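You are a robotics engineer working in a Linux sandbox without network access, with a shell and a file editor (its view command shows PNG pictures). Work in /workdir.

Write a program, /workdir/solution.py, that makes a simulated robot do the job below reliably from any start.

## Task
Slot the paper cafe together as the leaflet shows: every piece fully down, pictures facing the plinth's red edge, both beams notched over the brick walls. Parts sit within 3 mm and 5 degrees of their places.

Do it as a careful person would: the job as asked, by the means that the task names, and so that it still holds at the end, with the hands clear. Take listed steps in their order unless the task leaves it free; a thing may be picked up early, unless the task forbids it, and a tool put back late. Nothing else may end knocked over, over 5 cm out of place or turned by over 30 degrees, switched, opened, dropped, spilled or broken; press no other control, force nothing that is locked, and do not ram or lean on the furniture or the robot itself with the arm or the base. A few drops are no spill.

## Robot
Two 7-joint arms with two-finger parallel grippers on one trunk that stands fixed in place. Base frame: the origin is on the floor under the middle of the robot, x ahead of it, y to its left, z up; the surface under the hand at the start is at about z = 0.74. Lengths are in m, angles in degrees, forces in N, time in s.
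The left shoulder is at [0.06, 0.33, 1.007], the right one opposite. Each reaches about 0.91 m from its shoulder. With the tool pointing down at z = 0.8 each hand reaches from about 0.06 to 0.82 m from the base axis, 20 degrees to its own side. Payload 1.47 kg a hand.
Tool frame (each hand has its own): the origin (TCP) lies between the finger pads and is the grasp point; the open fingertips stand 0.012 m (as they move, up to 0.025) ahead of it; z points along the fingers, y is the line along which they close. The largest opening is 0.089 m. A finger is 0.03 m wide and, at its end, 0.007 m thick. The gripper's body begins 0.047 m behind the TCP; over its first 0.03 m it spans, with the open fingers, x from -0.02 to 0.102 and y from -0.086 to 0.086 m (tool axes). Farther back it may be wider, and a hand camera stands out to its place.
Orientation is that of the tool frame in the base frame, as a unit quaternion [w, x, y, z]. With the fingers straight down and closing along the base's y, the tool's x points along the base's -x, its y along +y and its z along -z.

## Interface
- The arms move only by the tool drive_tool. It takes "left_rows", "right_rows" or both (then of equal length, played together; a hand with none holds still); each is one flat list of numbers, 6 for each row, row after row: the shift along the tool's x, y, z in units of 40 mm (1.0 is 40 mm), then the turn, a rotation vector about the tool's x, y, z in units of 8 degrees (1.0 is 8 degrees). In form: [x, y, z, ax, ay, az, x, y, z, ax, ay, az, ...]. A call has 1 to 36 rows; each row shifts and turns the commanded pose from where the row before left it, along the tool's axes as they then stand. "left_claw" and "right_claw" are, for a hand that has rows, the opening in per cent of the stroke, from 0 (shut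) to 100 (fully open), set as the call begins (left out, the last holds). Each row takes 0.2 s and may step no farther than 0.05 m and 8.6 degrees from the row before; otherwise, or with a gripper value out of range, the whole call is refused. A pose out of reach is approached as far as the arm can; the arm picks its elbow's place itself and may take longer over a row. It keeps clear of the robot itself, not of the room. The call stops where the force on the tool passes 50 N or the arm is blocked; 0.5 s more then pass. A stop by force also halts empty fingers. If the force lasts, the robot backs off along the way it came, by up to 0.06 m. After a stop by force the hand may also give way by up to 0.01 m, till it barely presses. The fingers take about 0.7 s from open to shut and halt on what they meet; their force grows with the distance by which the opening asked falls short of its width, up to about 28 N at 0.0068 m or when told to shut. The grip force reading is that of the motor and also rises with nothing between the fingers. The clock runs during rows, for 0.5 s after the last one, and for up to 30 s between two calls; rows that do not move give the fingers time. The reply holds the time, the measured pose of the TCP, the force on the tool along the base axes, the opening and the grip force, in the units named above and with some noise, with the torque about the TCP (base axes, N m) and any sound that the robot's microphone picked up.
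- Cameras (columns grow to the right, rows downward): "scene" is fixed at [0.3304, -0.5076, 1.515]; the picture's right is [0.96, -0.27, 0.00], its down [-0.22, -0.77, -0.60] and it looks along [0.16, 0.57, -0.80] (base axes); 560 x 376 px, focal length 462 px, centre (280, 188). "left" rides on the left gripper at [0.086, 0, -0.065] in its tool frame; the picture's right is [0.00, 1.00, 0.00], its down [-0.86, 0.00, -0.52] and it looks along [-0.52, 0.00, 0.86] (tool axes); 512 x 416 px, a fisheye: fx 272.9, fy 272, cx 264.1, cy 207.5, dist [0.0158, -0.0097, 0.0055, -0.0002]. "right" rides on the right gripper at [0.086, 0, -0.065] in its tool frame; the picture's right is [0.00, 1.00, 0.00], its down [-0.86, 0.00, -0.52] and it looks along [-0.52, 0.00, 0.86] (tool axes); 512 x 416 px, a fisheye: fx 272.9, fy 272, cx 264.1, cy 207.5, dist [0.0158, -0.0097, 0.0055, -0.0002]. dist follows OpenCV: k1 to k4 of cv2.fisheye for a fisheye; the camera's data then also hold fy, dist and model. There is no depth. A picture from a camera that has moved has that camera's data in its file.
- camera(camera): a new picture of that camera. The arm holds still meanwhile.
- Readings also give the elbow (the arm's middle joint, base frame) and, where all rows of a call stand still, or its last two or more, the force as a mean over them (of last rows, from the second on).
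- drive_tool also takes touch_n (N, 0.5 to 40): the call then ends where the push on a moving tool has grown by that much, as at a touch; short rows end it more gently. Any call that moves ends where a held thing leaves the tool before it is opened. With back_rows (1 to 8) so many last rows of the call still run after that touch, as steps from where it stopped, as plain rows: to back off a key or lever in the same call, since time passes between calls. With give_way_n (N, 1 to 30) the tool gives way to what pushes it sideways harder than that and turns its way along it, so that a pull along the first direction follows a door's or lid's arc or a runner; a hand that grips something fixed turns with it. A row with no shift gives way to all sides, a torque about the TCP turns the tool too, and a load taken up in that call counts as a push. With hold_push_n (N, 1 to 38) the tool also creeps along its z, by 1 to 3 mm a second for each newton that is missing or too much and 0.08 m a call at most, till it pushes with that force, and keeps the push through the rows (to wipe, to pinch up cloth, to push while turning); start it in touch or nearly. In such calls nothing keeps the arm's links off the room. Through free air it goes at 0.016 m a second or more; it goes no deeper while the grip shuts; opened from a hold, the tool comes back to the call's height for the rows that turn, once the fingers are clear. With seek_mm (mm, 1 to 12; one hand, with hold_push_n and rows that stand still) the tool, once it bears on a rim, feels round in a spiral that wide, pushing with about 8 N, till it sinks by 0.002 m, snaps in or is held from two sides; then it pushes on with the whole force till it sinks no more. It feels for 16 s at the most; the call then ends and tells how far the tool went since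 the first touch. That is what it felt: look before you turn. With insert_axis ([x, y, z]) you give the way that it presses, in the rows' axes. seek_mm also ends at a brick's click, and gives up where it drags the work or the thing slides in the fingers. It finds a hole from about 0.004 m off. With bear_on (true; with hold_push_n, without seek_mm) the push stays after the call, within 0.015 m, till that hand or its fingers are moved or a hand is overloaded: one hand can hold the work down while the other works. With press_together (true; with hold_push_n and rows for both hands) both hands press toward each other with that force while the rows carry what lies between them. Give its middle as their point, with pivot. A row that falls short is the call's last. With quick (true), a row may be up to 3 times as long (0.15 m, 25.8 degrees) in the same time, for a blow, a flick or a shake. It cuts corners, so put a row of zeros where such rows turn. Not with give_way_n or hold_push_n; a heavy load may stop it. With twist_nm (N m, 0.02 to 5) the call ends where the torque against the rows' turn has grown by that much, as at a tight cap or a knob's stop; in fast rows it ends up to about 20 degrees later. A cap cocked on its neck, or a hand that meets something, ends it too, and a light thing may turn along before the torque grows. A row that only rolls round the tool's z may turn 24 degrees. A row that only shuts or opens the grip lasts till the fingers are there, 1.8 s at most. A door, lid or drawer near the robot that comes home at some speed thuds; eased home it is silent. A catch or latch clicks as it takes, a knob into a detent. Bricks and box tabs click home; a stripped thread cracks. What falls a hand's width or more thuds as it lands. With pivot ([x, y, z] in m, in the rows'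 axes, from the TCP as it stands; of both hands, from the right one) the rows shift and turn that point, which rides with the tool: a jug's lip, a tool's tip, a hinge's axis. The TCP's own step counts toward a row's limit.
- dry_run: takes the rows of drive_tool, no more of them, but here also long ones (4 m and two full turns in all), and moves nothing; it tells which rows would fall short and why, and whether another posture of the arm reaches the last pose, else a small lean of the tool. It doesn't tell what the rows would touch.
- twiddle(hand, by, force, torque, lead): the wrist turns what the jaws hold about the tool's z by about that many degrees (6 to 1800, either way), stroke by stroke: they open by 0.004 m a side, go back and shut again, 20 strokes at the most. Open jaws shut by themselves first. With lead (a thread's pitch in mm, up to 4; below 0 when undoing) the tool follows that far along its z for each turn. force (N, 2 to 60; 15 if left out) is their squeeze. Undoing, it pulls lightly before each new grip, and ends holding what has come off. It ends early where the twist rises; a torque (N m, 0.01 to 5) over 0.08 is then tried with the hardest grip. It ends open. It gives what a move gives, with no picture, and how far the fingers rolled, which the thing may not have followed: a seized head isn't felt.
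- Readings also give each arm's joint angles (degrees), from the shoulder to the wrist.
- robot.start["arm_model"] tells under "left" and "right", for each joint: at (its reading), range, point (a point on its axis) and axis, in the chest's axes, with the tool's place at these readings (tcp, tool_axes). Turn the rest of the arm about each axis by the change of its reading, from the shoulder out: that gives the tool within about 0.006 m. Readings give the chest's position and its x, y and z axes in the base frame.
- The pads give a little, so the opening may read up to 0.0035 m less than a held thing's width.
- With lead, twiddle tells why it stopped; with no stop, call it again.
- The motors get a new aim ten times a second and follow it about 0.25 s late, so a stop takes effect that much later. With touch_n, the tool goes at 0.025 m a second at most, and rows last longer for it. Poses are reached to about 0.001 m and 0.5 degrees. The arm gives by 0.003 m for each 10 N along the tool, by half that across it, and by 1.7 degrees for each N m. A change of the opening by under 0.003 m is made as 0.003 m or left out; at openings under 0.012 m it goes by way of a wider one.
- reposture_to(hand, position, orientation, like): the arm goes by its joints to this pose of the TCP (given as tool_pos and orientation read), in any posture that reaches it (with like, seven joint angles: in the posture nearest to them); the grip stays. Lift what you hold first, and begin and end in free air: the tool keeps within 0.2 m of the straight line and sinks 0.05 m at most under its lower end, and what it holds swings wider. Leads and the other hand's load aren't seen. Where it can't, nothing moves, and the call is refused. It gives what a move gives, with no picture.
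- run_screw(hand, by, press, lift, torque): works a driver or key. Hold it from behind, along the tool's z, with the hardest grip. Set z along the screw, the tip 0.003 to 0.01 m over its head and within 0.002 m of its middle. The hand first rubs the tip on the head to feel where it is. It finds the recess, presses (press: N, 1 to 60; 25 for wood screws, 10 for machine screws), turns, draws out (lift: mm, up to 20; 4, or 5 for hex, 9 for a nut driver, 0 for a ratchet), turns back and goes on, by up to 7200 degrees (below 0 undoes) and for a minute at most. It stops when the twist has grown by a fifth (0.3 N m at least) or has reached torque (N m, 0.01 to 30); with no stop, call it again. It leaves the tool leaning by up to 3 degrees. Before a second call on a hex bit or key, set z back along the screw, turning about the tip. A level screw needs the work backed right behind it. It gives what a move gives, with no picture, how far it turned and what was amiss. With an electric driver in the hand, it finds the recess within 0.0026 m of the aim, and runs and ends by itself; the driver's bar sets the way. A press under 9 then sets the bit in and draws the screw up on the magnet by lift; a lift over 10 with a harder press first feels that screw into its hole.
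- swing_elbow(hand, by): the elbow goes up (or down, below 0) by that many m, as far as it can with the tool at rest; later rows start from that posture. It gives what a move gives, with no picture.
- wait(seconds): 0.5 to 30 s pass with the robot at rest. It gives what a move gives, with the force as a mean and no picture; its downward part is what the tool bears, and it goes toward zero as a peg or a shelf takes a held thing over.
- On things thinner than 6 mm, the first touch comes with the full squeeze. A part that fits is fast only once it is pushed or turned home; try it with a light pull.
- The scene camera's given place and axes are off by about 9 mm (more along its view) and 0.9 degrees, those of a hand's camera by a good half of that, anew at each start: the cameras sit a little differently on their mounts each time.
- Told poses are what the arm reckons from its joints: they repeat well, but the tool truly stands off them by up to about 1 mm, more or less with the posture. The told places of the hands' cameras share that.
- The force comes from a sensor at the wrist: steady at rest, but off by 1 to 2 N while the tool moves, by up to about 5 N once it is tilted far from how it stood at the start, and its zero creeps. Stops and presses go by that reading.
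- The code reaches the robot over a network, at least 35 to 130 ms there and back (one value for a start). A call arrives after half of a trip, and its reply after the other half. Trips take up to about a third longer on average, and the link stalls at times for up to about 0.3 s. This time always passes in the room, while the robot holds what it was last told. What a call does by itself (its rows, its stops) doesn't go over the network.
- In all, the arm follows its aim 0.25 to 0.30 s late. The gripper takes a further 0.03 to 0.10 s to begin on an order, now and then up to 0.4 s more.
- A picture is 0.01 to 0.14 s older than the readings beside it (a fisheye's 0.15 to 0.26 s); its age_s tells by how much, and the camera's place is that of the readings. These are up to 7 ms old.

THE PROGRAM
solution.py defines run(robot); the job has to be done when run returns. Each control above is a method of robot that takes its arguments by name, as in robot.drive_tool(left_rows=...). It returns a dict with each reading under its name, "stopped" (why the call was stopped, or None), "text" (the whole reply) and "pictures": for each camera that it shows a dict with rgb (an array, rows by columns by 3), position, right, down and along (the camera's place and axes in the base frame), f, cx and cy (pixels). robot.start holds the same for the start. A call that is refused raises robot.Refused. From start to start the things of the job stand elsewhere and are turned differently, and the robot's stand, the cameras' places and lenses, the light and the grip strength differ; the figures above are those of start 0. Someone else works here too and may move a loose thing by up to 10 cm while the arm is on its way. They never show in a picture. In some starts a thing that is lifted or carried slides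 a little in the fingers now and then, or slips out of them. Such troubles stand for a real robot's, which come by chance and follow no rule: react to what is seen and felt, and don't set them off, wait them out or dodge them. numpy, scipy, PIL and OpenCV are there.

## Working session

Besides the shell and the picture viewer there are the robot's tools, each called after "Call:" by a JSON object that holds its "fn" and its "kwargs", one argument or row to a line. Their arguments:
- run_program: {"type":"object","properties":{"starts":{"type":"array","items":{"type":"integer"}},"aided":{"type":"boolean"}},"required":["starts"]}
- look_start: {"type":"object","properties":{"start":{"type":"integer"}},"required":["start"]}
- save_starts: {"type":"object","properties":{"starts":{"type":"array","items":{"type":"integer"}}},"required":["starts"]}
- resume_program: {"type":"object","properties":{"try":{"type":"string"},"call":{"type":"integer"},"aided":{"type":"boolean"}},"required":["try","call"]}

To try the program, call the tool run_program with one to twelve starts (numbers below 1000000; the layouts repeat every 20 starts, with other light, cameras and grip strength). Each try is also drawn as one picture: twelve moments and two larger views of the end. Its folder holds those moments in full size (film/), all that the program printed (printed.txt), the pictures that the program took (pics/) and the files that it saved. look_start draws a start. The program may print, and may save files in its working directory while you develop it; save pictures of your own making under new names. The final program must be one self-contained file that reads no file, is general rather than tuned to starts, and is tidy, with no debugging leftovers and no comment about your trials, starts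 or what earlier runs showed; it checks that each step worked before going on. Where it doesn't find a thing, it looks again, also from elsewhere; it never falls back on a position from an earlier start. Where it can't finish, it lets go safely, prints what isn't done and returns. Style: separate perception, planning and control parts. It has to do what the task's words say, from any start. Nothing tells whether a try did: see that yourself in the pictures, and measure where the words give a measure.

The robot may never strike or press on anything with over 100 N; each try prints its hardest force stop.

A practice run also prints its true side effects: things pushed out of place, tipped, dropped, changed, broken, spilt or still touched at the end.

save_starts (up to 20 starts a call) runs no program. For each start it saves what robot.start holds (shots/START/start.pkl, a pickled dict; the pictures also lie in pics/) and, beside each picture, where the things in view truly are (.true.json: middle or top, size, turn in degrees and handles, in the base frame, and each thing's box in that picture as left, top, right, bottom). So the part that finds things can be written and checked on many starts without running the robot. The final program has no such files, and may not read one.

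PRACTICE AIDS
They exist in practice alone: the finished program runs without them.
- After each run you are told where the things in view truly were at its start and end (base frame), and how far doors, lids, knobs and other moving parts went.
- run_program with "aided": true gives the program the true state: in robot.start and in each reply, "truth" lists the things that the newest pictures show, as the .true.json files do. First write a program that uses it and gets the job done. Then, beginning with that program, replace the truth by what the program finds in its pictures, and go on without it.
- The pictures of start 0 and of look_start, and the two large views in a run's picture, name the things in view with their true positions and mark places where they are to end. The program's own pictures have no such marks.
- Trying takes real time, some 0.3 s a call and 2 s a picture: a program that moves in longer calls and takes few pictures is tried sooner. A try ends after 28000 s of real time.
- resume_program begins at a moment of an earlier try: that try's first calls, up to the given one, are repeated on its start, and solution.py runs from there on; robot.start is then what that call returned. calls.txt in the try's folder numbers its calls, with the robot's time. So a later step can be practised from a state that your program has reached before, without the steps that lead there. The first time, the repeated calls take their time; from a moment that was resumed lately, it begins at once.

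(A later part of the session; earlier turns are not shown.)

```bash
cd /workdir && cat src/4_planning.py
```

```text
# ---------------------------------------------------------------------------------------------
# Planning: the robot's shape and reach, paths, viewpoints and grasps
# ---------------------------------------------------------------------------------------------

FULL_GAP, GRASP_GAP, RELEASE_GAP, PAD = 89, 18, 12, 16
UPPER_ARM, FOREARM, WRIST_OFFSET, HAND_LENGTH = 297, 351, 76, 247
SAG, LIFT, HOVER = 26, 42, 32
UP = np.array([0, 0, 1.0])


def fingertip(gap):
    """How far the fingertips stand ahead of the tool's origin: they swing back as they open."""
    return 24.5 - 13 * ((gap / 2 + 5) ** 2 - 25) / 2425


PALM = [box((-36, 40), (-52, 52), (-155, -47)), box((-58, -30), (-21, 21), (-122, -80)),
        box((74, 114), (-21, 21), (-100, -60)), box((38, 95), (-10, 10), (-132, -88)),
        box((-48, 48), (-48, 48), (-290, -155))]
SLEEVE = [box((-48, 48), (-48, 48), (-FOREARM, 40))]


def hand_solids(gap, shut_to=None):
    """The hand, with the room that its fingers sweep if they shut to a smaller gap."""
    shut_to = gap if shut_to is None else shut_to
    tip = fingertip(shut_to)
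    return [box((-PAD, PAD), (side * shut_to / 2, side * (gap / 2 + thick)), (tip - back, tip - front))
            for thick, front, back in ((7, 0, 12), (12, 12, 42), (20, 42, 47), (31, 47, 54), (47, 54, 85))
            for side in (1, -1)] + PALM


def across(v, axis):
    return v - axis * (v * axis).sum(-1, keepdims=True)


def forearm(shoulder, tools):
    """The forearm's pose (at the wrist, z away from the raised elbow) and how far the arm is stretched."""
    axis = tools[..., :3, 2]
    above_hand, elbow = tools[..., :3, 3] - HAND_LENGTH * axis, shoulder + 200 * UP
    for _ in range(2):
        wrist = above_hand - WRIST_OFFSET * unit(across(above_hand - elbow, axis))
        stretch, span = norm(wrist - shoulder, axis=-1, keepdims=True), unit(wrist - shoulder)
        along = np.clip((stretch ** 2 + UPPER_ARM ** 2 - FOREARM ** 2) / (2 * stretch), -UPPER_ARM, UPPER_ARM)
        elbow = shoulder + span * along + unit(across(UP, span)) * np.sqrt(UPPER_ARM ** 2 - along ** 2)
    return frame(wrist, swing_to(UP, unit(wrist - elbow))), stretch[..., 0]


def swing_to(start, end):
    return unit(np.cross(start, end)) * np.degrees(np.arccos(np.clip(end @ start, -1, 1)))[..., None]


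def strain(shoulder, tools, spare=1):
    """How awkward tool poses are for an arm: infinite beyond its limits, less some room to spare."""
    pose, stretch = forearm(shoulder, tools)
    x, y, z = np.moveaxis((pose[..., None, :3, 2] @ tools[..., :3, :3])[..., 0, :], -1, 0)
    roll_room, bend = np.degrees(abs(np.arctan2(y, -x))), np.degrees(np.arccos(np.clip(z, -1, 1)))
    tilt = np.degrees(np.arccos(np.clip(-tools[..., 2, 2], -1, 1)))
    possible = ((stretch < 642 - 8 * spare) & (stretch > 170 + 20 * spare) & (roll_room > 8 + 10 * spare)
                & (bend > 12 + 8 * spare) & (bend < 150 - 10 * spare) & (tilt < 105))
    crossing = np.maximum(abs(tools[..., 1, 3] - shoulder[1]) - 300, 0)
    cost = (tilt / 45) ** 2 + np.maximum(stretch - 570, 0) / 80 + np.maximum(40 - roll_room, 0) / 50 + crossing / 300
    return np.where(possible, cost, np.inf)


def within_reach(shoulder, tool):
    """The pose, drawn towards the shoulder as far as that is needed."""
    towards = unit(across(shoulder - tool[:3, 3], UP))
    poses = frame(np.arange(0, 200, 8)[:, None] * towards) @ tool
    return poses[np.argmax(forearm(shoulder, poses)[1] < 630)]


def glide(shoulder, waypoints, step, turn):
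    """Poses along waypoints, the first left out. The hand never rolls through the stop of its last joint."""
    tools = np.array(waypoints)
    swing = swing_to(-UP, tools[:, :3, 2])
    camera_side = (frame(turn=-swing) @ tools)[:, :2, 0]
    elbow_side = (frame(turn=-swing) @ forearm(shoulder, tools)[0])[:, :2, 2]
    stop = np.degrees(np.arctan2(elbow_side[:, 1], elbow_side[:, 0]))
    yaw = stop + (np.degrees(np.arctan2(-camera_side[:, 1], -camera_side[:, 0])) - stop) % 360
    states, legs = np.column_stack([tools[:, :3, 3], swing, yaw]), []
    for start, end, length in zip(states, states[1:], np.broadcast_to(step, len(states) - 1)):
        change = end - start
        count = int(max(norm(change[:3]) / length, (norm(change[3:6]) + abs(change[6])) / turn)) + 1
        leg = np.linspace(start, end, count + 1)[1:]
        legs.append(nudge(leg[:, :6]) @ spin(z=leg[:, 6]) @ DOWN)
    return legs


# tool: its pose on the piece as it closes; grip: the same once closed; gap and width: the opening before and
# after; bite: how far the fingers overlap the piece; pitch: how far they turn it; lever: the piece's length
Grasp = namedtuple('Grasp', 'tool grip gap width bite pitch lever cost')


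def face_grasps(art, angles, pitches):
    """Grasps by the two faces, from some angles round the outline. Pitched ones scoop under an edge."""
    points, grasps = art.points[::7, :2], []
    for angle in angles:
        inward = -vector(np.sin(np.radians(angle)), np.cos(np.radians(angle)))
        sideways = vector(inward[1], -inward[0])
        deep, wide = points @ inward, (points - points.mean(0) * (0, 1)) @ sideways
        for offset in np.arange(-96, 97, 6 if art.width < 100 else 12):
            band = deep[abs(wide - offset) < PAD - 1]
            if not wide.min() + 4 < offset < wide.max() - 4:
                continue
            spot = inward * band.min() + sideways * (offset + points.mean(0)[1] * sideways[1])
            edge = frame((*spot, 0), (0, 0, 180 - angle)) @ spin(x=-90)
            for bite, pitch, roll in itertools.product((6, 9, *range(13, 38, 4)), pitches, (0, 180)):
                area = (band < band.min() + bite).sum() * 7 / art.SCALE ** 2
                if area > max(110, 13 * bite) and (not pitch or bite in (6, 9, 17)):
                    slope, lever = np.radians(pitch), deep.max() - band.min()
                    gap = GRASP_GAP + 4 * round(bite * np.tan(abs(slope)) / 4)
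                    aside = np.sign(pitch) * (gap / 2 - 1.2 - THICKNESS / 2 / np.cos(slope))
                    cost = 10 / np.sqrt(bite) + 25 / np.sqrt(area) + abs(pitch) / 15 + abs(offset) / 25
                    grasps.append((edge, roll, aside, gap, bite, pitch, lever, cost))
    edge, roll, aside, gap, bite, pitch, lever, cost = map(np.array, zip(*grasps))
    rolled, ahead = edge @ spin(z=roll), bite - fingertip(gap)
    return Grasp(rolled @ spin(x=pitch) @ shift(y=aside, z=ahead), rolled @ shift(z=ahead),
                 gap, np.full(len(gap), THICKNESS), bite, pitch, lever, cost)


def edge_grasps(art):
    """Pinches across two opposite edges, for a piece that lies flat."""
    points, grasps = art.points[::3], []
    for heading in (0, 90):
        along, wide = carry(spin(z=-heading), points)[:, :2].T
        for offset in np.arange(along.min() - 8, along.max() + 9, 2):
            band = abs(along - offset) < PAD - 1
            low, high = wide[band].min(), wide[band].max()
            sides = [along[band & (abs(wide - limit) < 1.2)] for limit in (low, high)]
            contact = min(side.max() for side in sides) - max(side.min() for side in sides)
            if high - low > 82 or contact < 6 or np.ptp(wide[abs(along - offset) < PAD + 2]) > high - low + 3:
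                continue
            width = 2 * round((high - low) / 2)
            for flip, roll, bite in itertools.product((0, 180), (0, 180), (2.0, 4.0, 7.0)):
                tool = (spin(z=heading) @ shift(offset, (low + high) / 2) @ spin(y=flip) @ spin(z=roll)
                        @ shift(z=bite - THICKNESS / 2 - fingertip(width)))
                cost = 4 + 3 / bite + 6 / contact + abs(offset - along.mean()) / 60
                grasps.append((tool, tool, min(width + 12, FULL_GAP), width, bite, 0, 0, cost))
    return grasps and Grasp(*map(np.array, zip(*grasps)))


def pick_out(grasps, index):
    return Grasp(*(field[index] for field in grasps))


def backed_off(tools, bite):
    return tools @ shift(z=-np.maximum(bite + 12, 25))


def scoop(tool, grasp):
    """Tool poses that tip a piece up about its far edge until it lies along the fingers."""
    angles = np.radians(grasp.pitch) * np.array([1, 0.75, 0.5, 0.25, 0])
    y, z = np.sin(angles[0]) - np.sin(angles), np.cos(angles[0]) - np.cos(angles)
    return tool @ shift(y=grasp.lever * y[1:], z=grasp.lever * z[1:])


class Scene:
    """All that is known to stand on the table."""

    def __init__(self):
        self.pieces = cafe_pieces()
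        self.kit = kit_solids(self.pieces)
        self.unsurveyed = [box((x - 10, x + 10), (y - half, y + half), (BOARD_TOP, 100)) for x, y, half in RAILS]

    def others(self, but):
        return [piece for piece in self.pieces if piece is not but and piece.pose is not None]

    def solids(self, but=None):
        pieces = [solid for piece in self.others(but) for solid in moved(piece.pose, piece.art.solids)]
        return [TABLE, *self.kit, *pieces]

    def obstacles(self, but=None):
        return [*self.solids(but), LEAFLET, *self.unsurveyed]

    def drawn(self, but=None):
        return [*self.kit, *(moved(piece.pose, [piece.art.drawn])[0] for piece in self.others(but))]


def load_solids(arm):
    return moved(inv(arm.grip), arm.held.art.solids) if arm.held else []


def arm_solids(shoulder, tool, hand):
    return moved(tool, hand) + moved(forearm(shoulder, tool)[0], SLEEVE)


class Planner:
    """Plans for arms in a scene. It reads the arms' state and moves nothing."""

    def __init__(self, scene):
        self.scene, self.grasp_sets = scene, {}

    def room(self, arm, tools, movers, mind_other=True):
        """For each tool pose, how much room each part has beyond its margin from each obstacle."""
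        rooms = [gaps(tools, movers, [*self.scene.obstacles(), arm.trunk], 8) - 5]
        if mind_other:
            other = arm.other
            parts = arm_solids(other.shoulder, other.pose, hand_solids(other.gap) + load_solids(other))
            rooms += [gaps(tools, movers, parts, 24) - 20, gaps(forearm(arm.shoulder, tools)[0], SLEEVE, parts, 24) - 20]
        return np.concatenate([room.reshape(len(tools), -1) for room in rooms], 1)

    def routes(self, arm, goal, gap):
        """Free ways to a goal, the lowest first. A carried piece is given room to sag in the fingers."""
        start, load = arm.pose, load_solids(arm)
        sagged = [solid for part in (0.5, 1) for solid in moved(frame(-start[2, :3] * SAG * part), load)]
        movers = hand_solids(max(gap, arm.gap), min(gap, arm.gap)) + load + sagged
        if self.room(arm, goal[None], hand_solids(gap) + load).min() < -19:
            return
        allowed = np.minimum(self.room(arm, np.array([start, goal]), movers).min(0), 0) - 0.5
        for way in self.ways(arm, start, goal):
            way = [pose for before, pose in zip([start, *way], way) if pose is goal or sum(apart(before, pose)) > 1]
            tools = np.concatenate(glide(arm.shoulder, [start, *way], 8, 4))
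            if np.isfinite(strain(arm.shoulder, tools[2:], 0)).all() and (self.room(arm, tools, movers) > allowed).all():
                yield way

    @staticmethod
    def ways(arm, start, goal):
        def lifted(pose, height):
            return within_reach(arm.shoulder, shift(z=max(height - pose[2, 3], 0)) @ pose)

        yield [goal]
        for rise in (0, 15, 35, 60, 90, 130):
            height = max(start[2, 3], goal[2, 3]) + rise
            first, last = lifted(start, height), lifted(goal, height)
            low = lifted(start, start[2, 3] + 12)
            for lane in goal[0, 3] + np.array([0, -20, 20, -45, 45] if arm.held else []):
                entry = frame((lane - goal[0, 3], start[1, 3] - goal[1, 3], 0)) @ last
                yield [first, within_reach(arm.shoulder, entry), shift(x=lane - goal[0, 3]) @ last, last, goal]
            yield [first, last, goal]
            yield [low, first, last, goal]
        yield [lifted(start, 200), arm.home, lifted(goal, 200), goal]

    def viewpoints(self, arm, points, faces, distance, gap, near=None, earlier=(), but=None):
        """Tool poses from which the arm's camera sees the points, and the plinth if it can; the best first.
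        Faces are the directions that the points are best seen from; earlier cameras are kept away from."""
        count, middle, near = 5000, points.mean(0), arm.pose if near is None else near
        turns = frame(turn=RANDOM.normal(size=(count, 3)) * (17, 17, 0)) @ spin(z=RANDOM.uniform(0, 360, count))
        sight = unit(vector(*RANDOM.uniform(-0.5, 0.5, (2, count)), 1)) * RANDOM.uniform(*distance, (count, 1))
        tools = turns @ DOWN
        tools[:, :3, 3] = middle - (tools @ arm.mount @ frame(sight))[:, :3, 3]
        tools[0] = arm.pose
        cameras = (tools @ arm.mount)[:, :3, 3]
        bearing, away = unit(cameras - middle), norm(cameras - middle, axis=-1)
        quality = np.clip((bearing @ np.transpose(faces)).max(-1) / 0.9, 0, 1) * np.minimum(distance[0] / away, 1) ** 0.7
        for camera in earlier:
            quality *= np.minimum(norm(bearing - unit(camera - middle), axis=-1) / 0.8, 1)
        travel, turn = apart(near, tools)
        cost = 0.15 * strain(arm.shoulder, tools) + travel / 1500 + turn / 900
        best = np.argsort(cost - quality)[:400]
        best = best[np.isfinite(cost[best])]
        hand = hand_solids(gap) + load_solids(arm)
        best = best[self.room(arm, tools[best], moved(np.eye(4), hand_solids(gap, 0) + load_solids(arm), 5)).min(-1) > 0][:120]
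        other = arm.other
        blocking = self.scene.solids(but) + moved(other.pose, hand_solids(other.gap), 2)
        corners = vector(*combinations(range(-3, 5), range(-5, 6, 2)), 0.1) * SQUARE
        seen, chequer = (visible(arm.mount, tools[best], spots, hand, blocking) for spots in (points, corners))
        score = quality[best] * seen.mean(-1) / max(seen.mean(-1).max(initial=0), 0.05) - cost[best]
        chequer &= unit(cameras[best, None] - corners)[..., 2] > 0.45
        score += 0.3 * np.minimum(chequer.sum(-1) / 16, 1) * (norm(middle[:2]) < 130)
        return tools[best[np.argsort(-score)]][:8]

    def grasps_of(self, art):
        """The grasps that can seat a cutout, and all those that can pick it up."""
        if art not in self.grasp_sets:
            sets = [face_grasps(art, range(0, 360, 15), (0, 15, -15, 28, -28, 38, -38, 48, -48)), edge_grasps(art)]
            every = Grasp(*map(np.concatenate, zip(*filter(None, sets))))
            self.grasp_sets[art] = tuple(pick_out(grasps, gaps(grasps.grip, PALM, art.solids, 5).min((1, 2)) > 4)
                                         for grasps in (face_grasps(art, (0, 10, -10, 20, -20, 30, -30), [0]), every))
        return self.grasp_sets[art]

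    def seating(self, arm, piece, grips):
        """For each grip: the cost of seating the piece with it (infinite if that can't be done), and the seat."""
        costs = np.full((len(piece.seats), len(grips)), np.inf)
        for cost, seat in zip(costs, piece.seats):
            tools = seat @ grips
            high = shift(z=piece.depth + HOVER) @ tools
            cost[:] = np.maximum(strain(arm.shoulder, tools), strain(arm.shoulder, high))
            cost += np.where((abs(grips[:, 2, 1]) > 0.99) & (grips[:, 1, 2] < -0.7), 0, np.inf)
            cost += np.maximum(abs((grips @ shift(z=12))[:, 0, 3]) - max(piece.art.tab / 2, 12), 0) / 8
            index = np.nonzero(np.isfinite(cost))[0]
            for pose in (tools, backed_off(tools, 10), high):
                if len(index):
                    room = gaps(pose[index], hand_solids(RELEASE_GAP), self.scene.obstacles(piece), 4).min((1, 2))
                    cost[index] += np.where(room > 1.5, (4 - room) / 8, np.inf)
        return costs.min(0), np.array(piece.seats)[costs.argmin(0)]

    def reaching(self, arm, piece, pose, grasps, extra=()):
        """For each grasp: the cost of taking the piece at a pose with it, infinite if the hand doesn't fit."""
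        tools, obstacles = pose @ grasps.tool, [*self.scene.obstacles(piece), *extra]
        before, after = backed_off(tools, grasps.bite), shift(z=LIFT) @ tools
        cost = np.max([strain(arm.shoulder, poses) for poses in (tools, before, after)], 0)
        for gap, width in set(zip(grasps.gap, grasps.width)):
            for poses, shut_to in ((tools, width), (tools @ shift(z=-12), gap), (before, gap), (after, width)):
                index = np.nonzero(np.isfinite(cost) & (grasps.gap == gap) & (grasps.width == width))[0]
                if len(index):
                    room = gaps(poses[index], hand_solids(gap, shut_to), obstacles, 4).min((1, 2))
                    cost[index] += np.where(room > 0.2, (4 - room) / 6, np.inf)
        return cost

    def takeovers(self, taker, piece, grip, width):
        """The seating grasps that leave the giver's hand room, the best first."""
        grasps = self.grasps_of(piece.art)[0]
        giver = moved(grip, hand_solids(min(width + 12, FULL_GAP), width))
        room = np.min([gaps(tools, hand_solids(GRASP_GAP + 6, THICKNESS), giver, 6).min((1, 2))
                       for tools in (grasps.tool, backed_off(grasps.tool, grasps.bite))], 0)
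        grasps = pick_out(grasps, room > 3)
        cost = grasps.cost + self.seating(taker, piece, grasps.grip)[0] if len(grasps.cost) else grasps.cost
        return pick_out(grasps._replace(cost=cost), np.argsort(cost)[:np.isfinite(cost).sum()])

    def grasp(self, arms, piece, pose, whim=0):
        """The best arm and grasp for a piece at a pose: one that can seat it, else one to hand it over from.
        Whim varies the choice, so that what has failed isn't simply repeated."""
        options = []
        for direct, grasps in zip((True, False), self.grasps_of(piece.art)):
            for arm in arms:
                bound = grasps.cost + strain(arm.shoulder, pose @ grasps.tool) + whim * RANDOM.random(len(grasps.cost))
                order = np.argsort(bound)[:np.isfinite(bound).sum()]
                found = 0
                for index in np.array_split(order, len(order) // 300 + 1) if len(order) else []:
                    batch = pick_out(grasps, index)
                    cost = bound[index] + self.reaching(arm, piece, pose, batch)
                    seating, seats = self.seating(arm, piece, batch.grip)
                    seating += apart(pose @ batch.grip, seats @ batch.grip)[1] / 400
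                    for i in np.argsort(cost + (seating if direct else np.minimum(seating, 8)))[:12]:
                        grasp = pick_out(batch, i)
                        if np.isfinite(cost[i]) and not direct and not arm.other.held:
                            onward = self.takeovers(arm.other, piece, grasp.grip, grasp.width).cost
                            seating[i] = min(seating[i], 2 + onward.min(initial=np.inf))
                        if np.isfinite(cost[i] + seating[i]):
                            options.append((cost[i] + seating[i], arm, grasp))
                            found += 1
                    if found >= 12:
                        break
            if options and min(option[0] for option in options) < 9:
                break
        return min(options, key=lambda option: option[0])[1:] if options else None

    def meetings(self, giver, taker):
        """Pairs of tool poses at which one hand can take a piece over from the other, the best first."""
        count, piece = 12000, giver.held
        grasps = self.takeovers(taker, piece, giver.grip, giver.gap)
        if not len(grasps.cost):
            return
        grasps = pick_out(grasps, np.minimum(RANDOM.geometric(0.12, count), len(grasps.cost)) - 1)
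        between = (giver.shoulder + taker.shoulder) / 2 * (1, 1, 0)
        middles = between + RANDOM.uniform((270, -130, 60), (480, 130, 220), (count, 3))
        poses = frame(middles, Rotation.random(count, RANDOM).as_rotvec(degrees=True)) @ inv(piece.art.centre)
        gives, takes = poses @ giver.grip, poses @ grasps.tool
        spread = (forearm(giver.shoulder, gives)[0] - forearm(taker.shoulder, takes)[0])[:, 1, 3] * giver.side
        cost = grasps.cost + np.maximum(250 - spread, 0) / 60 + middles[:, 2] / 150
        for arm, tools in ((giver, gives), (taker, takes)):
            cost += np.maximum(strain(arm.shoulder, tools, 2.5), strain(arm.shoulder, tools @ shift(z=-50), 2))
        cost += apart(giver.pose, gives)[1] / 200
        for i in np.argsort(cost)[:min(np.isfinite(cost).sum(), 150)]:
            holding, taking = hand_solids(giver.gap) + load_solids(giver), hand_solids(GRASP_GAP + 6)
            if (self.room(giver, gives[i, None], moved(np.eye(4), holding, 20), False).min() > 0
                    and self.room(taker, takes[i, None], moved(np.eye(4), taking, 15), False).min() > 0
                    and gaps(np.eye(4)[None], arm_solids(giver.shoulder, gives[i], PALM[-1:]),
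                             arm_solids(taker.shoulder, takes[i], PALM[-1:])).min() > 35):
                yield gives[i], takes[i]


def visible(mount, tools, points, hand, blocking):
    """Which points the camera on a hand sees from each tool pose."""
    if not len(tools):
        return np.zeros((0, len(points)), bool)
    x, y, z = np.moveaxis(carry(inv(tools @ mount), points), -1, 0)
    seen = (np.hypot(x, y) < 1.15 * z) & (abs(y) < 0.8 * z)
    for solids, origins, spots in ((hand, mount[:3, 3], carry(inv(tools), points)),
                                   (blocking, (tools @ mount)[:, None, :3, 3], points)):
        rays, distance = unit(spots - origins), norm(spots - origins, axis=-1)
        for solid in solids:
            seen &= strike(solid, origins, rays)[0] > distance - 2
    return seen


def next_poke(misses, play):
    """Where (along and across a slot) to try next: the spot most likely to fit, given where it didn't."""
    spots = vector(*combinations(np.arange(-2, 2.1, 0.25), np.arange(-4, 4.1, 0.4)))
    odds = np.exp(-0.5 * norm(spots / (0.65, 1.2), axis=-1) ** 2)

    def fits(at):
        return np.prod(1 / (1 + np.exp((abs(spots - at) - 1) / 0.2)), -1)

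    for miss in misses:
        odds *= 1 - 0.9 * fits(miss / play)
    return max(spots, key=lambda spot: odds @ fits(spot)) * play
```

```bash
cd /workdir && cat src/5_control.py
```

```text
# ---------------------------------------------------------------------------------------------
# Control: one arm's moves, each checked against its readings
# ---------------------------------------------------------------------------------------------

SIDEWAYS_GIVE = 0.15


class Setback(Exception):
    """A step did not work. What is known of the scene has been updated, and the job can go on."""


class Arm:
    """An arm with its hand and camera. Poses are in the kit's frame, as this arm's own camera finds it."""

    def __init__(self, robot, name, readings):
        self.robot, self.name, self.readings = robot, name, readings
        self.side = 1 if name == 'left' else -1
        self.other, self.held, self.grip, self.width = None, None, None, 0
        self.kit, self.chest = np.eye(4), frame(np.multiply(readings['chest position'], 1000))
        self.mount = inv(self.measured()) @ View(robot.start['pictures'][name]).told
        self.take_bearings()

    def read(self, key):
        return np.array(self.readings[f'{self.name}_{key}'], float)

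    def measured(self):
        turn = Rotation.from_quat(np.roll(self.read('orientation'), -1)).as_rotvec(degrees=True)
        return frame(1000 * self.read('tool_pos'), turn)

    def take_bearings(self):
        """Rows count from the commanded pose, which isn't told: aim is an estimate of it, doubt its variance."""
        self.aim, self.doubt = self.measured(), 1.0

    @property
    def pose(self):
        return inv(self.kit) @ self.measured()

    @property
    def gap(self):
        return 1000 * float(self.read('finger_gap'))

    @property
    def load(self):
        """The pose of the piece in the hand."""
        return self.pose @ inv(self.grip)

    @property
    def shoulder(self):
        return (inv(self.kit) @ self.chest @ shift(60, 330 * self.side))[:3, 3]

    @property
    def home(self):
        return inv(self.kit) @ self.chest @ frame((310, 370 * self.side, 30), (0, 0, 30 * self.side)) @ DOWN

    @property
    def trunk(self):
        return moved(inv(self.kit) @ self.chest, [box((-200, 130), (-450, 450), (-1000, 100))])[0]

    def rows(self, waypoints, step, turn=8.3, pause=1):
        at, rows = inv(self.kit) @ self.aim, []
        for leg in glide(self.shoulder, [at, *waypoints], step, turn):
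            steps = six_of(inv(np.concatenate([at[None], leg[:-1]])) @ leg) / (40, 40, 40, 8, 8, 8)
            rows, at = [*rows, *steps, *np.zeros((pause, 6))], leg[-1]
        return rows

    def can_follow(self, waypoints):
        try:
            reply = self.robot.dry_run(**{f'{self.name}_rows': np.ravel(self.rows(waypoints, 150, 40, 0)).tolist()})
        except self.robot.Refused:
            return False
        return 'fall short' not in reply['text']

    def play(self, rows, gap=None, touch=None):
        """Plays rows. Returns whether they ended at a touch; raises Setback at any other stop."""
        options = {} if gap is None else {f'{self.name}_claw': min(100 * gap / FULL_GAP, 100)}
        if touch:
            options['touch_n'] = touch
        for first in range(0, len(rows), 36):
            options[f'{self.name}_rows'] = np.ravel(rows[first:first + 36]).tolist()
            reply = self.robot.drive_tool(**options)
            self.readings.update(reply)
            stopped = reply['stopped']
            if stopped:
                self.take_bearings()
            if self.held and (self.gap < max(1.2, self.width - 6) or 'left the tool' in (stopped or '')):
                self.take_bearings()
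                self.held.lose(self.load)
                self.held = None
                raise Setback('it slipped out of the fingers')
            if stopped and not (touch and 'was asked' in stopped):
                raise Setback(f'the {self.name} arm was stopped: {stopped}')
            if stopped:
                return True
        return False

    def drive(self, waypoints, step=45, gap=None, touch=None, pressing=False):
        """Goes through waypoints and makes sure that it has arrived. Returns whether it stopped at a touch."""
        if self.play(self.rows(waypoints, step, pause=0 if touch else 1), gap, touch):
            return True
        goal, before = self.kit @ waypoints[-1], self.aim
        distance, angle = apart(goal, self.measured())
        self.aim = goal
        if distance > (8 if pressing else 3) or angle > 3:
            self.take_bearings()
            raise Setback(f'the {self.name} arm fell short of its goal')
        if not pressing:
            self.doubt += (apart(before, goal)[0] / 150) ** 2
            trust = self.doubt / (self.doubt + 1)
            self.aim = goal @ nudge(trust * six_of(inv(goal) @ self.measured()))
            self.doubt *= 1 - trust
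        return False

    def step_by(self, offset, step, **options):
        return self.drive([frame(offset) @ inv(self.kit) @ self.aim], step, **options)

    def set_gap(self, gap):
        self.play(np.zeros((4, 6)), gap)

    def force(self):
        """The steady force on the tool, along the kit's axes."""
        self.play(np.zeros((2, 6)))
        return self.read('mean force') @ self.kit[:3, :3]

    def close_on(self, piece, grip, width):
        self.set_gap(0)
        if not max(1.8, width - 6) < self.gap < width + 5:
            return False
        self.held, self.grip, self.width, piece.pose = piece, grip, self.gap, None
        return True

    def release(self, gap):
        self.held = None
        self.set_gap(gap)

    def unfold(self):
        """Goes home by its joints, into the elbow-up posture that the planner assumes."""
        home = self.kit @ self.home
        self.readings.update(self.robot.reposture_to(
            hand=self.name, position=(home[:3, 3] / 1000).tolist(), like=[20, -30, -10, 135, 0, 70, -130],
            orientation=np.roll(Rotation.from_matrix(home[:3, :3]).as_quat(), 1).tolist()))
        self.take_bearings()

    def view(self):
        view = View(self.robot.camera(camera=self.name)['pictures'][self.name])
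        view.pose = self.pose @ self.mount
        return view

    def insert(self, seat):
        """Feels the held piece into its seat. Returns whether it is fully down."""
        piece, misses = self.held, []
        play = np.array([1.3, 0.5] if piece.art.tab else [3, 3])
        entered = piece.depth - 3 if piece.art.tab else NOTCH_DEPTH - 4
        for _ in range(5):
            along, over = next_poke(misses, play)
            above, inside, beyond = seat @ shift(along, np.array([piece.depth + 3, entered - 1, -3]), over) @ self.grip
            if misses:
                self.drive([above], 10)
            self.drive([above, inside, beyond], (5, 1.3, 2), touch=4.5, pressing=True)
            foot = (inv(seat) @ self.load)[:3, 3]
            if 2 < foot[1] < entered:
                self.drive([beyond], 1.3, touch=9, pressing=True)
                foot = (inv(seat) @ self.load)[:3, 3]
            if foot[1] < entered:
                return foot[1] < 2.5
            misses.append(foot[[0, 2]])
        return False

    def press_and_release(self, free_force):
        """Lets go of a seated piece while pressing it flat on its foot, with no push to the side."""
        push = self.force() - free_force
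        self.step_by((*np.clip(SIDEWAYS_GIVE * push[:2], -1, 1), -np.clip(2 - 0.3 * push[2], 0, 2)), 1, pressing=True)
        self.release(RELEASE_GAP)
        self.step_by((0, 0, TAB_DEPTH + HOVER), 15)
```

```bash
cd /workdir && cat -n src/6_job.py
```

```text
     1	
     2	
     3	# ---------------------------------------------------------------------------------------------
     4	# The job
     5	# ---------------------------------------------------------------------------------------------
     6	
     7	ATTEMPTS, FOUND = 16, 0.15
     8	PLINTH_PLAY, CAMERA_PLAY = np.array([2, 2, 1, 0.2, 0.2, 0.3]), np.array([8, 8, 8, 1.5, 1.5, 1.5])
     9	CALIBRATION_POSES = [  # x, y, z, yaw and pitch of the left tool; the right one's are their mirror image
    10	    (-70, 90, 130, 10, -20), (10, 0, 150, 25, 0), (-90, 10, 120, 85, 0), (20, 20, 120, 95, 0),
    11	    (-20, 60, 100, 110, 22), (-30, -20, 120, 135, -18), (-30, 90, 130, 170, 0), (-10, 0, 120, 200, 15)]
    12	
    13	
    14	def face_sides(art, pose):
    15	    """Directions to look at a piece from: before its print, somewhat from above and from the robot's side."""
    16	    normals = [pose[:3, 2], -pose[:3, 2]] if art.both_sides else [pose[:3, 2]]
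    17	    return unit(np.array(normals) + (-0.6, 0, 0.6))
    18	
    19	
    20	class Builder:
    21	    def __init__(self, robot):
    22	        self.robot, self.scene = robot, Scene()
    23	        self.planner, self.kit_swatch = Planner(self.scene), kit_swatch(self.scene.kit)
    24	        readings = dict(robot.start)
    25	        self.arms = left, right = Arm(robot, 'left', readings), Arm(robot, 'right', readings)
    26	        left.other, right.other = right, left
    27	
    28	    # Getting about
    29	
    30	    def travel(self, arm, goal, gap=None):
    31	        """Takes a free way to a goal. Fingers open widely only once they are there."""
    32	        on_the_way = arm.gap if gap is None or gap > arm.gap + 8 else gap
    33	        for way in itertools.islice(self.planner.routes(arm, goal, on_the_way), 5):
    34	            if arm.can_follow(way):
    35	                arm.drive(way, 30 if arm.held else 45, gap if on_the_way == gap else None)
    36	                if gap not in (None, on_the_way):
    37	                    arm.set_gap(gap)
    38	                return True
    39	        return False
    40	
    41	    def go(self, arm, goal, gap=None):
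    42	        if not self.travel(arm, goal, gap):
    43	            raise Setback(f'the {arm.name} arm finds no free way')
    44	
    45	    def park(self, arm):
    46	        if apart(arm.pose, arm.home)[0] > 20 and not self.travel(arm, arm.home):
    47	            self.go(arm.other, arm.other.home)
    48	            self.go(arm, arm.home)
    49	
    50	    # Looking
    51	
    52	    def look(self, arm, sought=None):
    53	        """A picture, set against the scene without the sought piece. It also keeps track of the plinth."""
    54	        view = arm.view()
    55	        kit = fit_plinth(view, np.eye(4), PLINTH_PLAY, 3)
    56	        self.settle_view(arm, view, kit, sought)
    57	        if view.plinth_missing and kit is None:
    58	            kit = fit_plinth(view, find_kit(self.kit_swatch, [view], np.eye(4), 130, 25).pose, PLINTH_PLAY * 2, 4)
    59	            if kit is not None and apart(kit, np.eye(4))[0] > 3:
    60	                self.settle_view(arm, view, kit, sought)
    61	                arm.other.kit = arm.other.kit @ nudge(six_of(kit) * (1, 1, 0, 0, 0, 1))
    62	                raise Setback('the board has been moved')
    63	        return view
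    64	
    65	    def settle_view(self, arm, view, kit, sought):
    66	        if kit is not None:
    67	            view.pose = inv(kit) @ view.pose
    68	            arm.kit = arm.kit @ nudge(six_of(kit) * (1, 1, 1, 0, 0, 1))
    69	        hands = [solid for each in self.arms for solid in moved(each.pose, hand_solids(each.gap), 1.5)]
    70	        view.expect(self.scene.drawn(sought), hands)
    71	
    72	    def observe(self, arm, sought, points, faces, distance, gap=FULL_GAP, near=None, earlier=()):
    73	        """Moves the camera to where it sees the points well, and looks."""
    74	        cameras, gap = [view.pose[:3, 3] for view in earlier], None if arm.held else gap
    75	        for goal in self.planner.viewpoints(arm, points, faces, distance, gap or arm.gap, near, cameras, sought):
    76	            if sum(apart(goal, arm.pose)) < 0.1 and arm.gap > (gap or 0) - 3 or self.travel(arm, goal, gap):
    77	                return self.look(arm, sought)
    78	        raise Setback(f'the {arm.name} camera finds no place to look from')
    79	
    80	    def observe_piece(self, arm, piece, pose, nearest=150, **options):
    81	        nearest = max(nearest, 1.2 * piece.art.width)
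    82	        faces = options.pop('faces', face_sides(piece.art, pose))
    83	        points = carry(pose, piece.art.rough.points[::3])
    84	        return self.observe(arm, piece, points, faces, (nearest, nearest + 100), **options)
    85	
    86	    def locate_kit(self):
    87	        """Finds the kit roughly, in the first pictures or else from other lookouts."""
    88	        def pictures():
    89	            yield from self.robot.start['pictures'].values()
    90	            yield self.robot.camera(camera='scene')['pictures']['scene']
    91	            for arm, ahead in itertools.product(self.arms, (0, 150)):
    92	                arm.drive([shift(ahead, -arm.side * 200, 30) @ arm.home @ spin(y=-15, z=arm.side * 25)])
    93	                yield self.robot.camera(camera=arm.name)['pictures'][arm.name]
    94	                arm.drive([arm.home])
    95	
    96	        table = frame((500, 0, 740 - TABLE_TOP))
    97	        for picture in pictures():
    98	            found = find_kit(self.kit_swatch, [View(picture)], table, 260, 180)
    99	            if found.match > 0.25:
   100	                for arm in self.arms:
   101	                    arm.kit = found.pose
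   102	                return
   103	        raise Setback('the plinth is nowhere to be seen')
   104	
   105	    def calibrate(self, arm):
   106	        """Learns from views of the plinth how the camera sits on the hand, and where the kit is."""
   107	        sightings, views, told = [], [], arm.mount
   108	        for number, (x, y, z, yaw, pitch) in enumerate(2 * CALIBRATION_POSES):
   109	            if number >= len(CALIBRATION_POSES) and len(sightings) >= 7:
   110	                break
   111	            goal = frame((x, arm.side * y, z + 3 * (number // 8) * 10), (0, 0, arm.side * yaw)) @ spin(y=pitch) @ DOWN
   112	            if not self.travel(arm, within_reach(arm.shoulder, goal), RELEASE_GAP):
   113	                continue
   114	            view = arm.view()
   115	            rough = find_kit(self.kit_swatch, [view], np.eye(4), *((8, 1) if sightings else (130, 25)))
   116	            kit = fit_plinth(view, rough.pose, CAMERA_PLAY, 5)
   117	            if kit is not None and rough.match > FOUND:
   118	                view.pose = inv(kit) @ view.pose
   119	                views.append(view)
   120	                sightings.append((arm.measured(), inv(view.pose)))
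   121	                arm.mount, arm.kit = calibrate(told, arm.kit @ nudge(six_of(kit) * (1, 1, 0, 0, 0, 1)), sightings)
   122	        if len(sightings) < 5:
   123	            raise Setback(f'the {arm.name} camera does not see the plinth well enough')
   124	
   125	    def survey(self):
   126	        """Finds the pieces in the rails, and any others wherever they are."""
   127	        views = []
   128	        for arm in self.arms:
   129	            self.park(arm.other)
   130	            self.calibrate(arm)
   131	            arm.other.kit = arm.other.kit if views else arm.kit
   132	            for rails in ([r for r in RAILS if r[1] * arm.side > 0], [r for r in RAILS if r[1] * arm.side >= 0][2:]):
   133	                points = np.array([(x, y + along, 15) for x, y, half in rails for along in (-half, 0, half)])
   134	                views.append(self.observe(arm, None, points, [unit(np.array([-1, 0, 1]))], (260, 340)))
   135	        taken = []
   136	        for piece in sorted(self.scene.pieces, key=lambda piece: -len(piece.art.points)):
   137	            found = Finder(piece.art, views).in_rails(taken)
   138	            if found.match > FOUND:
   139	                piece.pose = found.pose
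   140	                taken += moved(found.pose, piece.art.solids, 2)
   141	        left, right = self.brick_walls()
   142	        if left.pose is not None and right.pose is not None and left.pose[1, 3] < right.pose[1, 3]:
   143	            left.pose, right.pose = right.pose, left.pose
   144	        for piece in self.scene.pieces:
   145	            if piece.pose is None:
   146	                self.attempt(self.search, piece)
   147	        self.scene.unsurveyed = []
   148	
   149	    def brick_walls(self):
   150	        return [piece for piece in self.scene.pieces if 'brick' in piece.name]
   151	
   152	    def search(self, piece):
   153	        """Looks for a piece that may lie anyhow: where it was last known, then all over the board."""
   154	        art, known = piece.art, self.scene.unsurveyed
   155	        slots = [each.slot for each in self.scene.pieces if each.art.tab]
   156	        supports = moved(np.eye(4), self.scene.solids(), -0.3)
   157	        sides = unit(vector(np.cos(np.arange(12) * np.pi / 6), np.sin(np.arange(12) * np.pi / 6), 0.85))
   158	        patches = sorted(vector(*combinations((-70, 100), (-250, 0, 250)), 0), key=lambda p: norm(p - piece.last_seen))
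   159	        try:
   160	            for around in [piece.last_seen * (1, 1, 0), *patches]:
   161	                arm = min(self.free_arms(), key=lambda arm: norm(arm.shoulder - around))
   162	                height = 125 if art.width > 100 else max(art.width, art.height)
   163	                self.scene.unsurveyed = known + moved(frame(around), [box((-110, 110), (-110, 110), (0, height))])
   164	                self.park(arm.other)
   165	                views, area = [], around + vector(*combinations((-70, 0, 70), (-70, 0, 70)), 10)
   166	                for _ in range(4):
   167	                    views.append(self.observe(arm, piece, area, sides, (230, 310), earlier=views))
   168	                    views[-1].depth *= views[-1].familiar
   169	                found = Finder(art, views, supports, slots).anywhere(around, 130)
   170	                if found.gain < 0.05:
   171	                    continue
   172	                piece.pose, self.scene.unsurveyed = found.pose, known
   173	                faces = unit(np.array([found.pose[:3, 2], -found.pose[:3, 2]]) + 0.5 * UP)
   174	                for _ in range(2):
   175	                    views.append(self.observe_piece(arm, piece, found.pose, faces=faces, earlier=views[4:]))
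   176	                    views[-1].depth *= views[-1].familiar
   177	                found = Finder(art, views, supports, slots).anywhere((found.pose @ art.centre)[:3, 3], 60)
   178	                piece.pose = found.pose if found.match > FOUND and found.gain > 0.25 else None
   179	                if piece.pose is not None:
   180	                    return
   181	        finally:
   182	            self.scene.unsurveyed = known
   183	        piece.attempts += ATTEMPTS // 3
   184	        raise Setback('it is nowhere to be seen')
   185	
   186	    def measure_grip(self, arm, near=None):
   187	        """Has the other camera see how the piece lies in the hand: it may have slid down. Returns that view."""
   188	        piece, pose, pinched = arm.held, arm.load, arm.width > 2 * THICKNESS
   189	        own = self.look(arm)
   190	        faces = face_sides(piece.art, pose) if near is None else np.array([pose[:3, 2], -pose[:3, 2]])
   191	        pads = frame((arm.grip @ shift(z=fingertip(arm.width) - 5))[:3, 3] * (1, 1, 0))
   192	        down, views = across(-UP, pose[:3, 2]), [own] if pinched else []
   193	        for _ in range(3):
   194	            guesses = frame(np.arange(0, 1 if pinched else 30, 4)[:, None] * down) @ arm.load
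   195	            views.append(self.observe_piece(arm.other, piece, guesses[len(guesses) // 4], 170, faces=faces, near=near,
   196	                                            earlier=views[pinched:]))
   197	            doubt = (6, 6, 3, 8, 8, 8) if pinched else (4, 4, 0, 0, 0, 6)
   198	            found = Finder(piece.art, views).near(guesses, doubt, pads)
   199	            if found.match > FOUND:
   200	                arm.grip = inv(found.pose) @ arm.pose
   201	                return views[-1]
   202	        raise Setback('it cannot be made out in the hand')
   203	
   204	    def check(self, piece, views):
   205	        """Updates the pose of a piece that should be in its seat. Returns the sighting."""
   206	        found = Finder(piece.art, views).near(piece.pose, (2, 4, 0, 4, 0, 3), np.eye(4))
   207	        if found.match > FOUND:
   208	            piece.pose = found.pose
   209	        return found
   210	
   211	    # Handling
   212	
   213	    def free_arms(self):
   214	        return [arm for arm in self.arms if not arm.held]
   215	
   216	    def choose_grasp(self, piece, arms):
   217	        choice = self.planner.grasp(arms, piece, piece.pose, whim=0.3 * (piece.attempts - 1))
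   218	        if choice is None:
   219	            piece.lose(piece.pose)
   220	            raise Setback('no hand can get at it')
   221	        return choice
   222	
   223	    def look_before_taking(self, arm, piece, grasp):
   224	        """Makes sure that a piece still stands in its rail, and sees exactly where."""
   225	        place = piece.rail_place()
   226	        view = self.observe_piece(arm, piece, place, 130, gap=grasp.gap, near=backed_off(place @ grasp.tool, grasp.bite))
   227	        found = Finder(piece.art, [view]).near(place, (12, 0, 0, 5, 0, 0), np.eye(4))
   228	        if found.match < FOUND:
   229	            piece.lose(place)
   230	            raise Setback('it is no longer where it stood')
   231	        piece.pose = found.pose
   232	        if abs(found.pose[0, 1]) * piece.art.height < 4 and piece.rail_place() is not None:
   233	            piece.pose = piece.rail_place()
   234	
   235	    def take(self, piece):
   236	        """Closes a hand on a piece, and returns that arm with the force that it felt in free air."""
   237	        arm, grasp = self.choose_grasp(piece, self.free_arms())
   238	        self.park(arm.other)
   239	        if piece.rail_place() is not None:
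   240	            self.look_before_taking(arm, piece, grasp)
   241	            arm, grasp = self.choose_grasp(piece, [arm])
   242	        pose, tool = piece.pose, piece.pose @ grasp.tool
   243	        before = backed_off(tool, grasp.bite)
   244	        self.go(arm, before, grasp.gap)
   245	        free_force = arm.force() if piece.in_slot() else None
   246	        if self.close_in(arm, tool, grasp) and arm.close_on(piece, grasp.grip, grasp.width):
   247	            return arm, free_force
   248	        piece.lose(pose)
   249	        arm.set_gap(grasp.gap)
   250	        arm.drive([before], 10)
   251	        raise Setback('the fingers missed it')
   252	
   253	    @staticmethod
   254	    def close_in(arm, tool, grasp):
   255	        """Brings the open fingers round a piece, gently. Returns whether they got there."""
   256	        if grasp.width > THICKNESS:
   257	            advance = fingertip(grasp.width) - fingertip(grasp.gap)
   258	            touched = arm.drive([tool @ shift(z=-7), tool @ shift(z=advance + 2)], (4, 1.3), touch=4, pressing=True)
   259	            depth = (inv(tool) @ arm.pose)[2, 3] + grasp.bite - advance
   260	            if touched and advance > 1.2:
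   261	                arm.step_by((0.7 - advance) * tool[:3, 2], 2, pressing=True)
   262	            return depth > 0.5
   263	        touched = arm.drive([tool], 2 if grasp.pitch else 5, touch=6)
   264	        if touched and apart(tool, arm.pose)[0] > max(2, grasp.bite / 3):
   265	            return False
   266	        if grasp.pitch:
   267	            arm.drive(list(scoop(arm.pose, grasp)), 6)
   268	        return True
   269	
   270	    def fetch(self, piece):
   271	        arm, _ = self.take(piece)
   272	        arm.step_by((0, 0, LIFT), 10)
   273	
   274	    def straighten(self, piece):
   275	        """Stands a piece upright that leans or rides high in its slot."""
   276	        seat = piece.nearest_seat()
   277	        arm, free_force = self.take(piece)
   278	        arm.drive([seat @ shift(y=1) @ arm.grip, seat @ shift(y=-3) @ arm.grip], 1.3, touch=7, pressing=True)
   279	        self.let_go(arm, seat, free_force)
   280	
   281	    def let_go(self, arm, seat, free_force):
   282	        """Releases a seated piece and sees how it stands."""
   283	        piece = arm.held
   284	        piece.pose = seat
   285	        arm.press_and_release(free_force)
   286	        observer, views = arm if arm.other.held else arm.other, []
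   287	        for _ in range(2):
   288	            views.append(self.observe_piece(observer, piece, seat, 170, earlier=views))
   289	            if self.check(piece, views).match > FOUND and piece.seated():
   290	                return
   291	        if self.check(piece, views).match < FOUND:
   292	            piece.lose(seat)
   293	            raise Setback('it is not in its seat')
   294	
   295	    def place(self, arm, seat):
   296	        """Carries the held piece over its seat, sees how it hangs, and puts it in."""
   297	        piece, hover = arm.held, shift(z=arm.held.depth + HOVER) @ seat
   298	        if apart(hover, arm.load)[0] > 30:
   299	            self.park(arm.other)
   300	        self.go(arm, hover @ arm.grip)
   301	        view, aim = self.measure_grip(arm), seat
   302	        if not piece.art.tab:
   303	            aim = shift(y=self.wall_lean(arm, view)) @ seat
   304	        free_force = arm.force()
   305	        if not arm.insert(aim):
   306	            arm.drive([shift(z=piece.depth + HOVER) @ aim @ arm.grip], 10)
   307	            raise Setback('it does not go in')
   308	        if apart(aim, seat)[0] > 1:
   309	            arm.step_by((seat - aim)[:3, 3], 1, pressing=True)
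   310	        self.let_go(arm, seat, free_force)
   311	
   312	    def wall_lean(self, arm, view):
   313	        """How far to the left the brick walls' tops stand. Walls that lean apart have to be straightened first."""
   314	        tops = []
   315	        for wall in self.brick_walls():
   316	            self.settle_view(arm.other, view, None, wall)
   317	            self.check(wall, [view])
   318	            top = shift(y=wall.art.height)
   319	            tops.append((wall.pose @ top - wall.nearest_seat() @ top)[1, 3])
   320	        if np.ptp(tops) > 4 and any(self.needs_work(wall) for wall in self.brick_walls()):
   321	            raise Setback('a wall leans')
   322	        return np.mean(tops)
   323	
   324	    def hand_over(self, giver):
   325	        """Passes a piece to the other hand, which takes it in a way that can seat it."""
   326	        taker, piece = giver.other, giver.held
   327	        self.park(taker)
   328	        for gives, takes in itertools.islice(self.planner.meetings(giver, taker), 15):
   329	            if taker.can_follow([takes @ shift(z=-50), takes]) and self.travel(giver, gives):
   330	                break
   331	        else:
   332	            self.set_down(giver)
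   333	            raise Setback('the hands cannot meet')
   334	        self.measure_grip(giver, near=takes @ shift(z=-50))
   335	        pose, grasps = giver.load, self.planner.takeovers(taker, piece, giver.grip, giver.gap)
   336	        cost = grasps.cost + strain(taker.shoulder, pose @ grasps.tool) + apart(takes, pose @ grasps.tool)[1] / 40
   337	        for i in np.argsort(cost)[:min(np.isfinite(cost).sum(), 6)]:
   338	            grasp = pick_out(grasps, i)
   339	            if self.travel(taker, backed_off(pose @ grasp.tool, grasp.bite), GRASP_GAP + 6):
   340	                break
   341	        else:
   342	            raise Setback('the other hand cannot get at it')
   343	        before = taker.pose
   344	        if not (self.close_in(taker, pose @ grasp.tool, grasp) and taker.close_on(piece, grasp.grip, THICKNESS)):
   345	            taker.drive([before], 10, GRASP_GAP + 6)
   346	            raise Setback('the other hand missed it')
   347	        giver.release(min(giver.gap + 12, FULL_GAP))
   348	        giver.step_by(-50 * giver.pose[:3, 2], 15)
   349	
   350	    def set_down(self, arm):
   351	        """Lowers the held piece onto a free part of the board until it touches, and lets go."""
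   352	        spots = sorted(vector(*combinations((-75, -10, 75), (-200, 200)), 0), key=lambda p: norm(p - arm.load[:3, 3]))
   353	        for spot in spots:
   354	            goal = frame(spot + (0, 0, 150) - (arm.load @ arm.held.art.centre)[:3, 3]) @ arm.pose
   355	            crowded = distance_to(self.scene.solids()[1 + len(self.scene.kit):], spot[None] + 20 * UP) < 45
   356	            if not crowded and self.travel(arm, goal):
   357	                break
   358	        arm.step_by((0, 0, -170), 4, touch=4, pressing=True)
   359	        arm.held.lose(arm.load)
   360	        arm.release(min(arm.gap + 12, FULL_GAP))
   361	        arm.step_by((0, 0, 80), 20)
   362	
   363	    # The order of work
   364	
   365	    def advance(self, piece):
   366	        """Takes the next step that brings a piece towards its seat."""
   367	        holder = next((arm for arm in self.arms if arm.held is piece), None)
   368	        if holder:
   369	            (cost,), (seat,) = self.planner.seating(holder, piece, holder.grip[None])
   370	            if np.isfinite(cost):
   371	                self.place(holder, seat)
   372	            else:
   373	                self.hand_over(holder)
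   374	        elif piece.pose is None:
   375	            self.search(piece)
   376	        elif piece.in_slot():
   377	            self.straighten(piece)
   378	        else:
   379	            self.fetch(piece)
   380	
   381	    def attempt(self, step, piece):
   382	        piece.attempts += 1
   383	        try:
   384	            step(piece)
   385	        except (Setback, self.robot.Refused) as reason:
   386	            print(f'{piece.name}: {reason}')
   387	
   388	    def needs_work(self, piece):
   389	        borne = piece.art.tab or all(wall.in_slot() for wall in self.brick_walls())
   390	        return borne and not piece.seated() and piece.attempts < ATTEMPTS
   391	
   392	    def inspect(self):
   393	        """Looks the cafe over once more, in case later steps have disturbed anything."""
   394	        views, points = [], vector(*combinations((-50, 10, 60), (-70, 0, 70), (20, 90)))
   395	        for arm in self.arms:
   396	            self.park(arm.other)
   397	            views.append(self.observe(arm, None, points, [unit(np.array([-1, 0.35 * arm.side, 0.6]))], (230, 300)))
   398	        for piece in filter(Piece.seated, self.scene.pieces):
   399	            for view in views:
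   400	                view.expect(self.scene.drawn(piece), moved(view.pose @ inv(self.arms[0].mount), hand_solids(FULL_GAP), 6))
   401	            found = self.check(piece, views)
   402	            if found.cover < 0.3:
   403	                piece.pose = piece.nearest_seat()
   404	            elif found.match < FOUND / 2:
   405	                piece.lose(piece.pose)
   406	
   407	    def build(self):
   408	        for arm in sorted(self.arms, key=lambda arm: arm.read('joint angles')[6]):
   409	            arm.unfold()
   410	        self.locate_kit()
   411	        self.survey()
   412	        for last_round in (False, True):
   413	            while piece := next(filter(self.needs_work, self.scene.pieces), None):
   414	                self.attempt(self.advance, piece)
   415	                for arm in self.arms:
   416	                    if arm.held and arm.held.attempts >= ATTEMPTS:
   417	                        self.set_down(arm)
   418	            if not last_round:
   419	                self.inspect()
   420	
   421	    def finish(self):
   422	        """Empties the hands, takes them clear and tells what is left undone."""
   423	        for arm in self.arms:
   424	            try:
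   425	                if arm.held:
   426	                    self.set_down(arm)
   427	                self.park(arm)
   428	            except (Setback, self.robot.Refused) as reason:
   429	                print(f'The {arm.name} hand may not be clear: {reason}')
   430	        undone = [piece.name for piece in self.scene.pieces if not piece.within(3, 5, piece.art.centre)]
   431	        print('Not in place: ' + ', '.join(undone) if undone else 'The cafe is built.')
   432	
   433	
   434	def run(robot):
   435	    builder = Builder(robot)
   436	    try:
   437	        builder.build()
   438	    except (Setback, robot.Refused) as reason:
   439	        print(f'Cannot go on: {reason}')
   440	    builder.finish()
```

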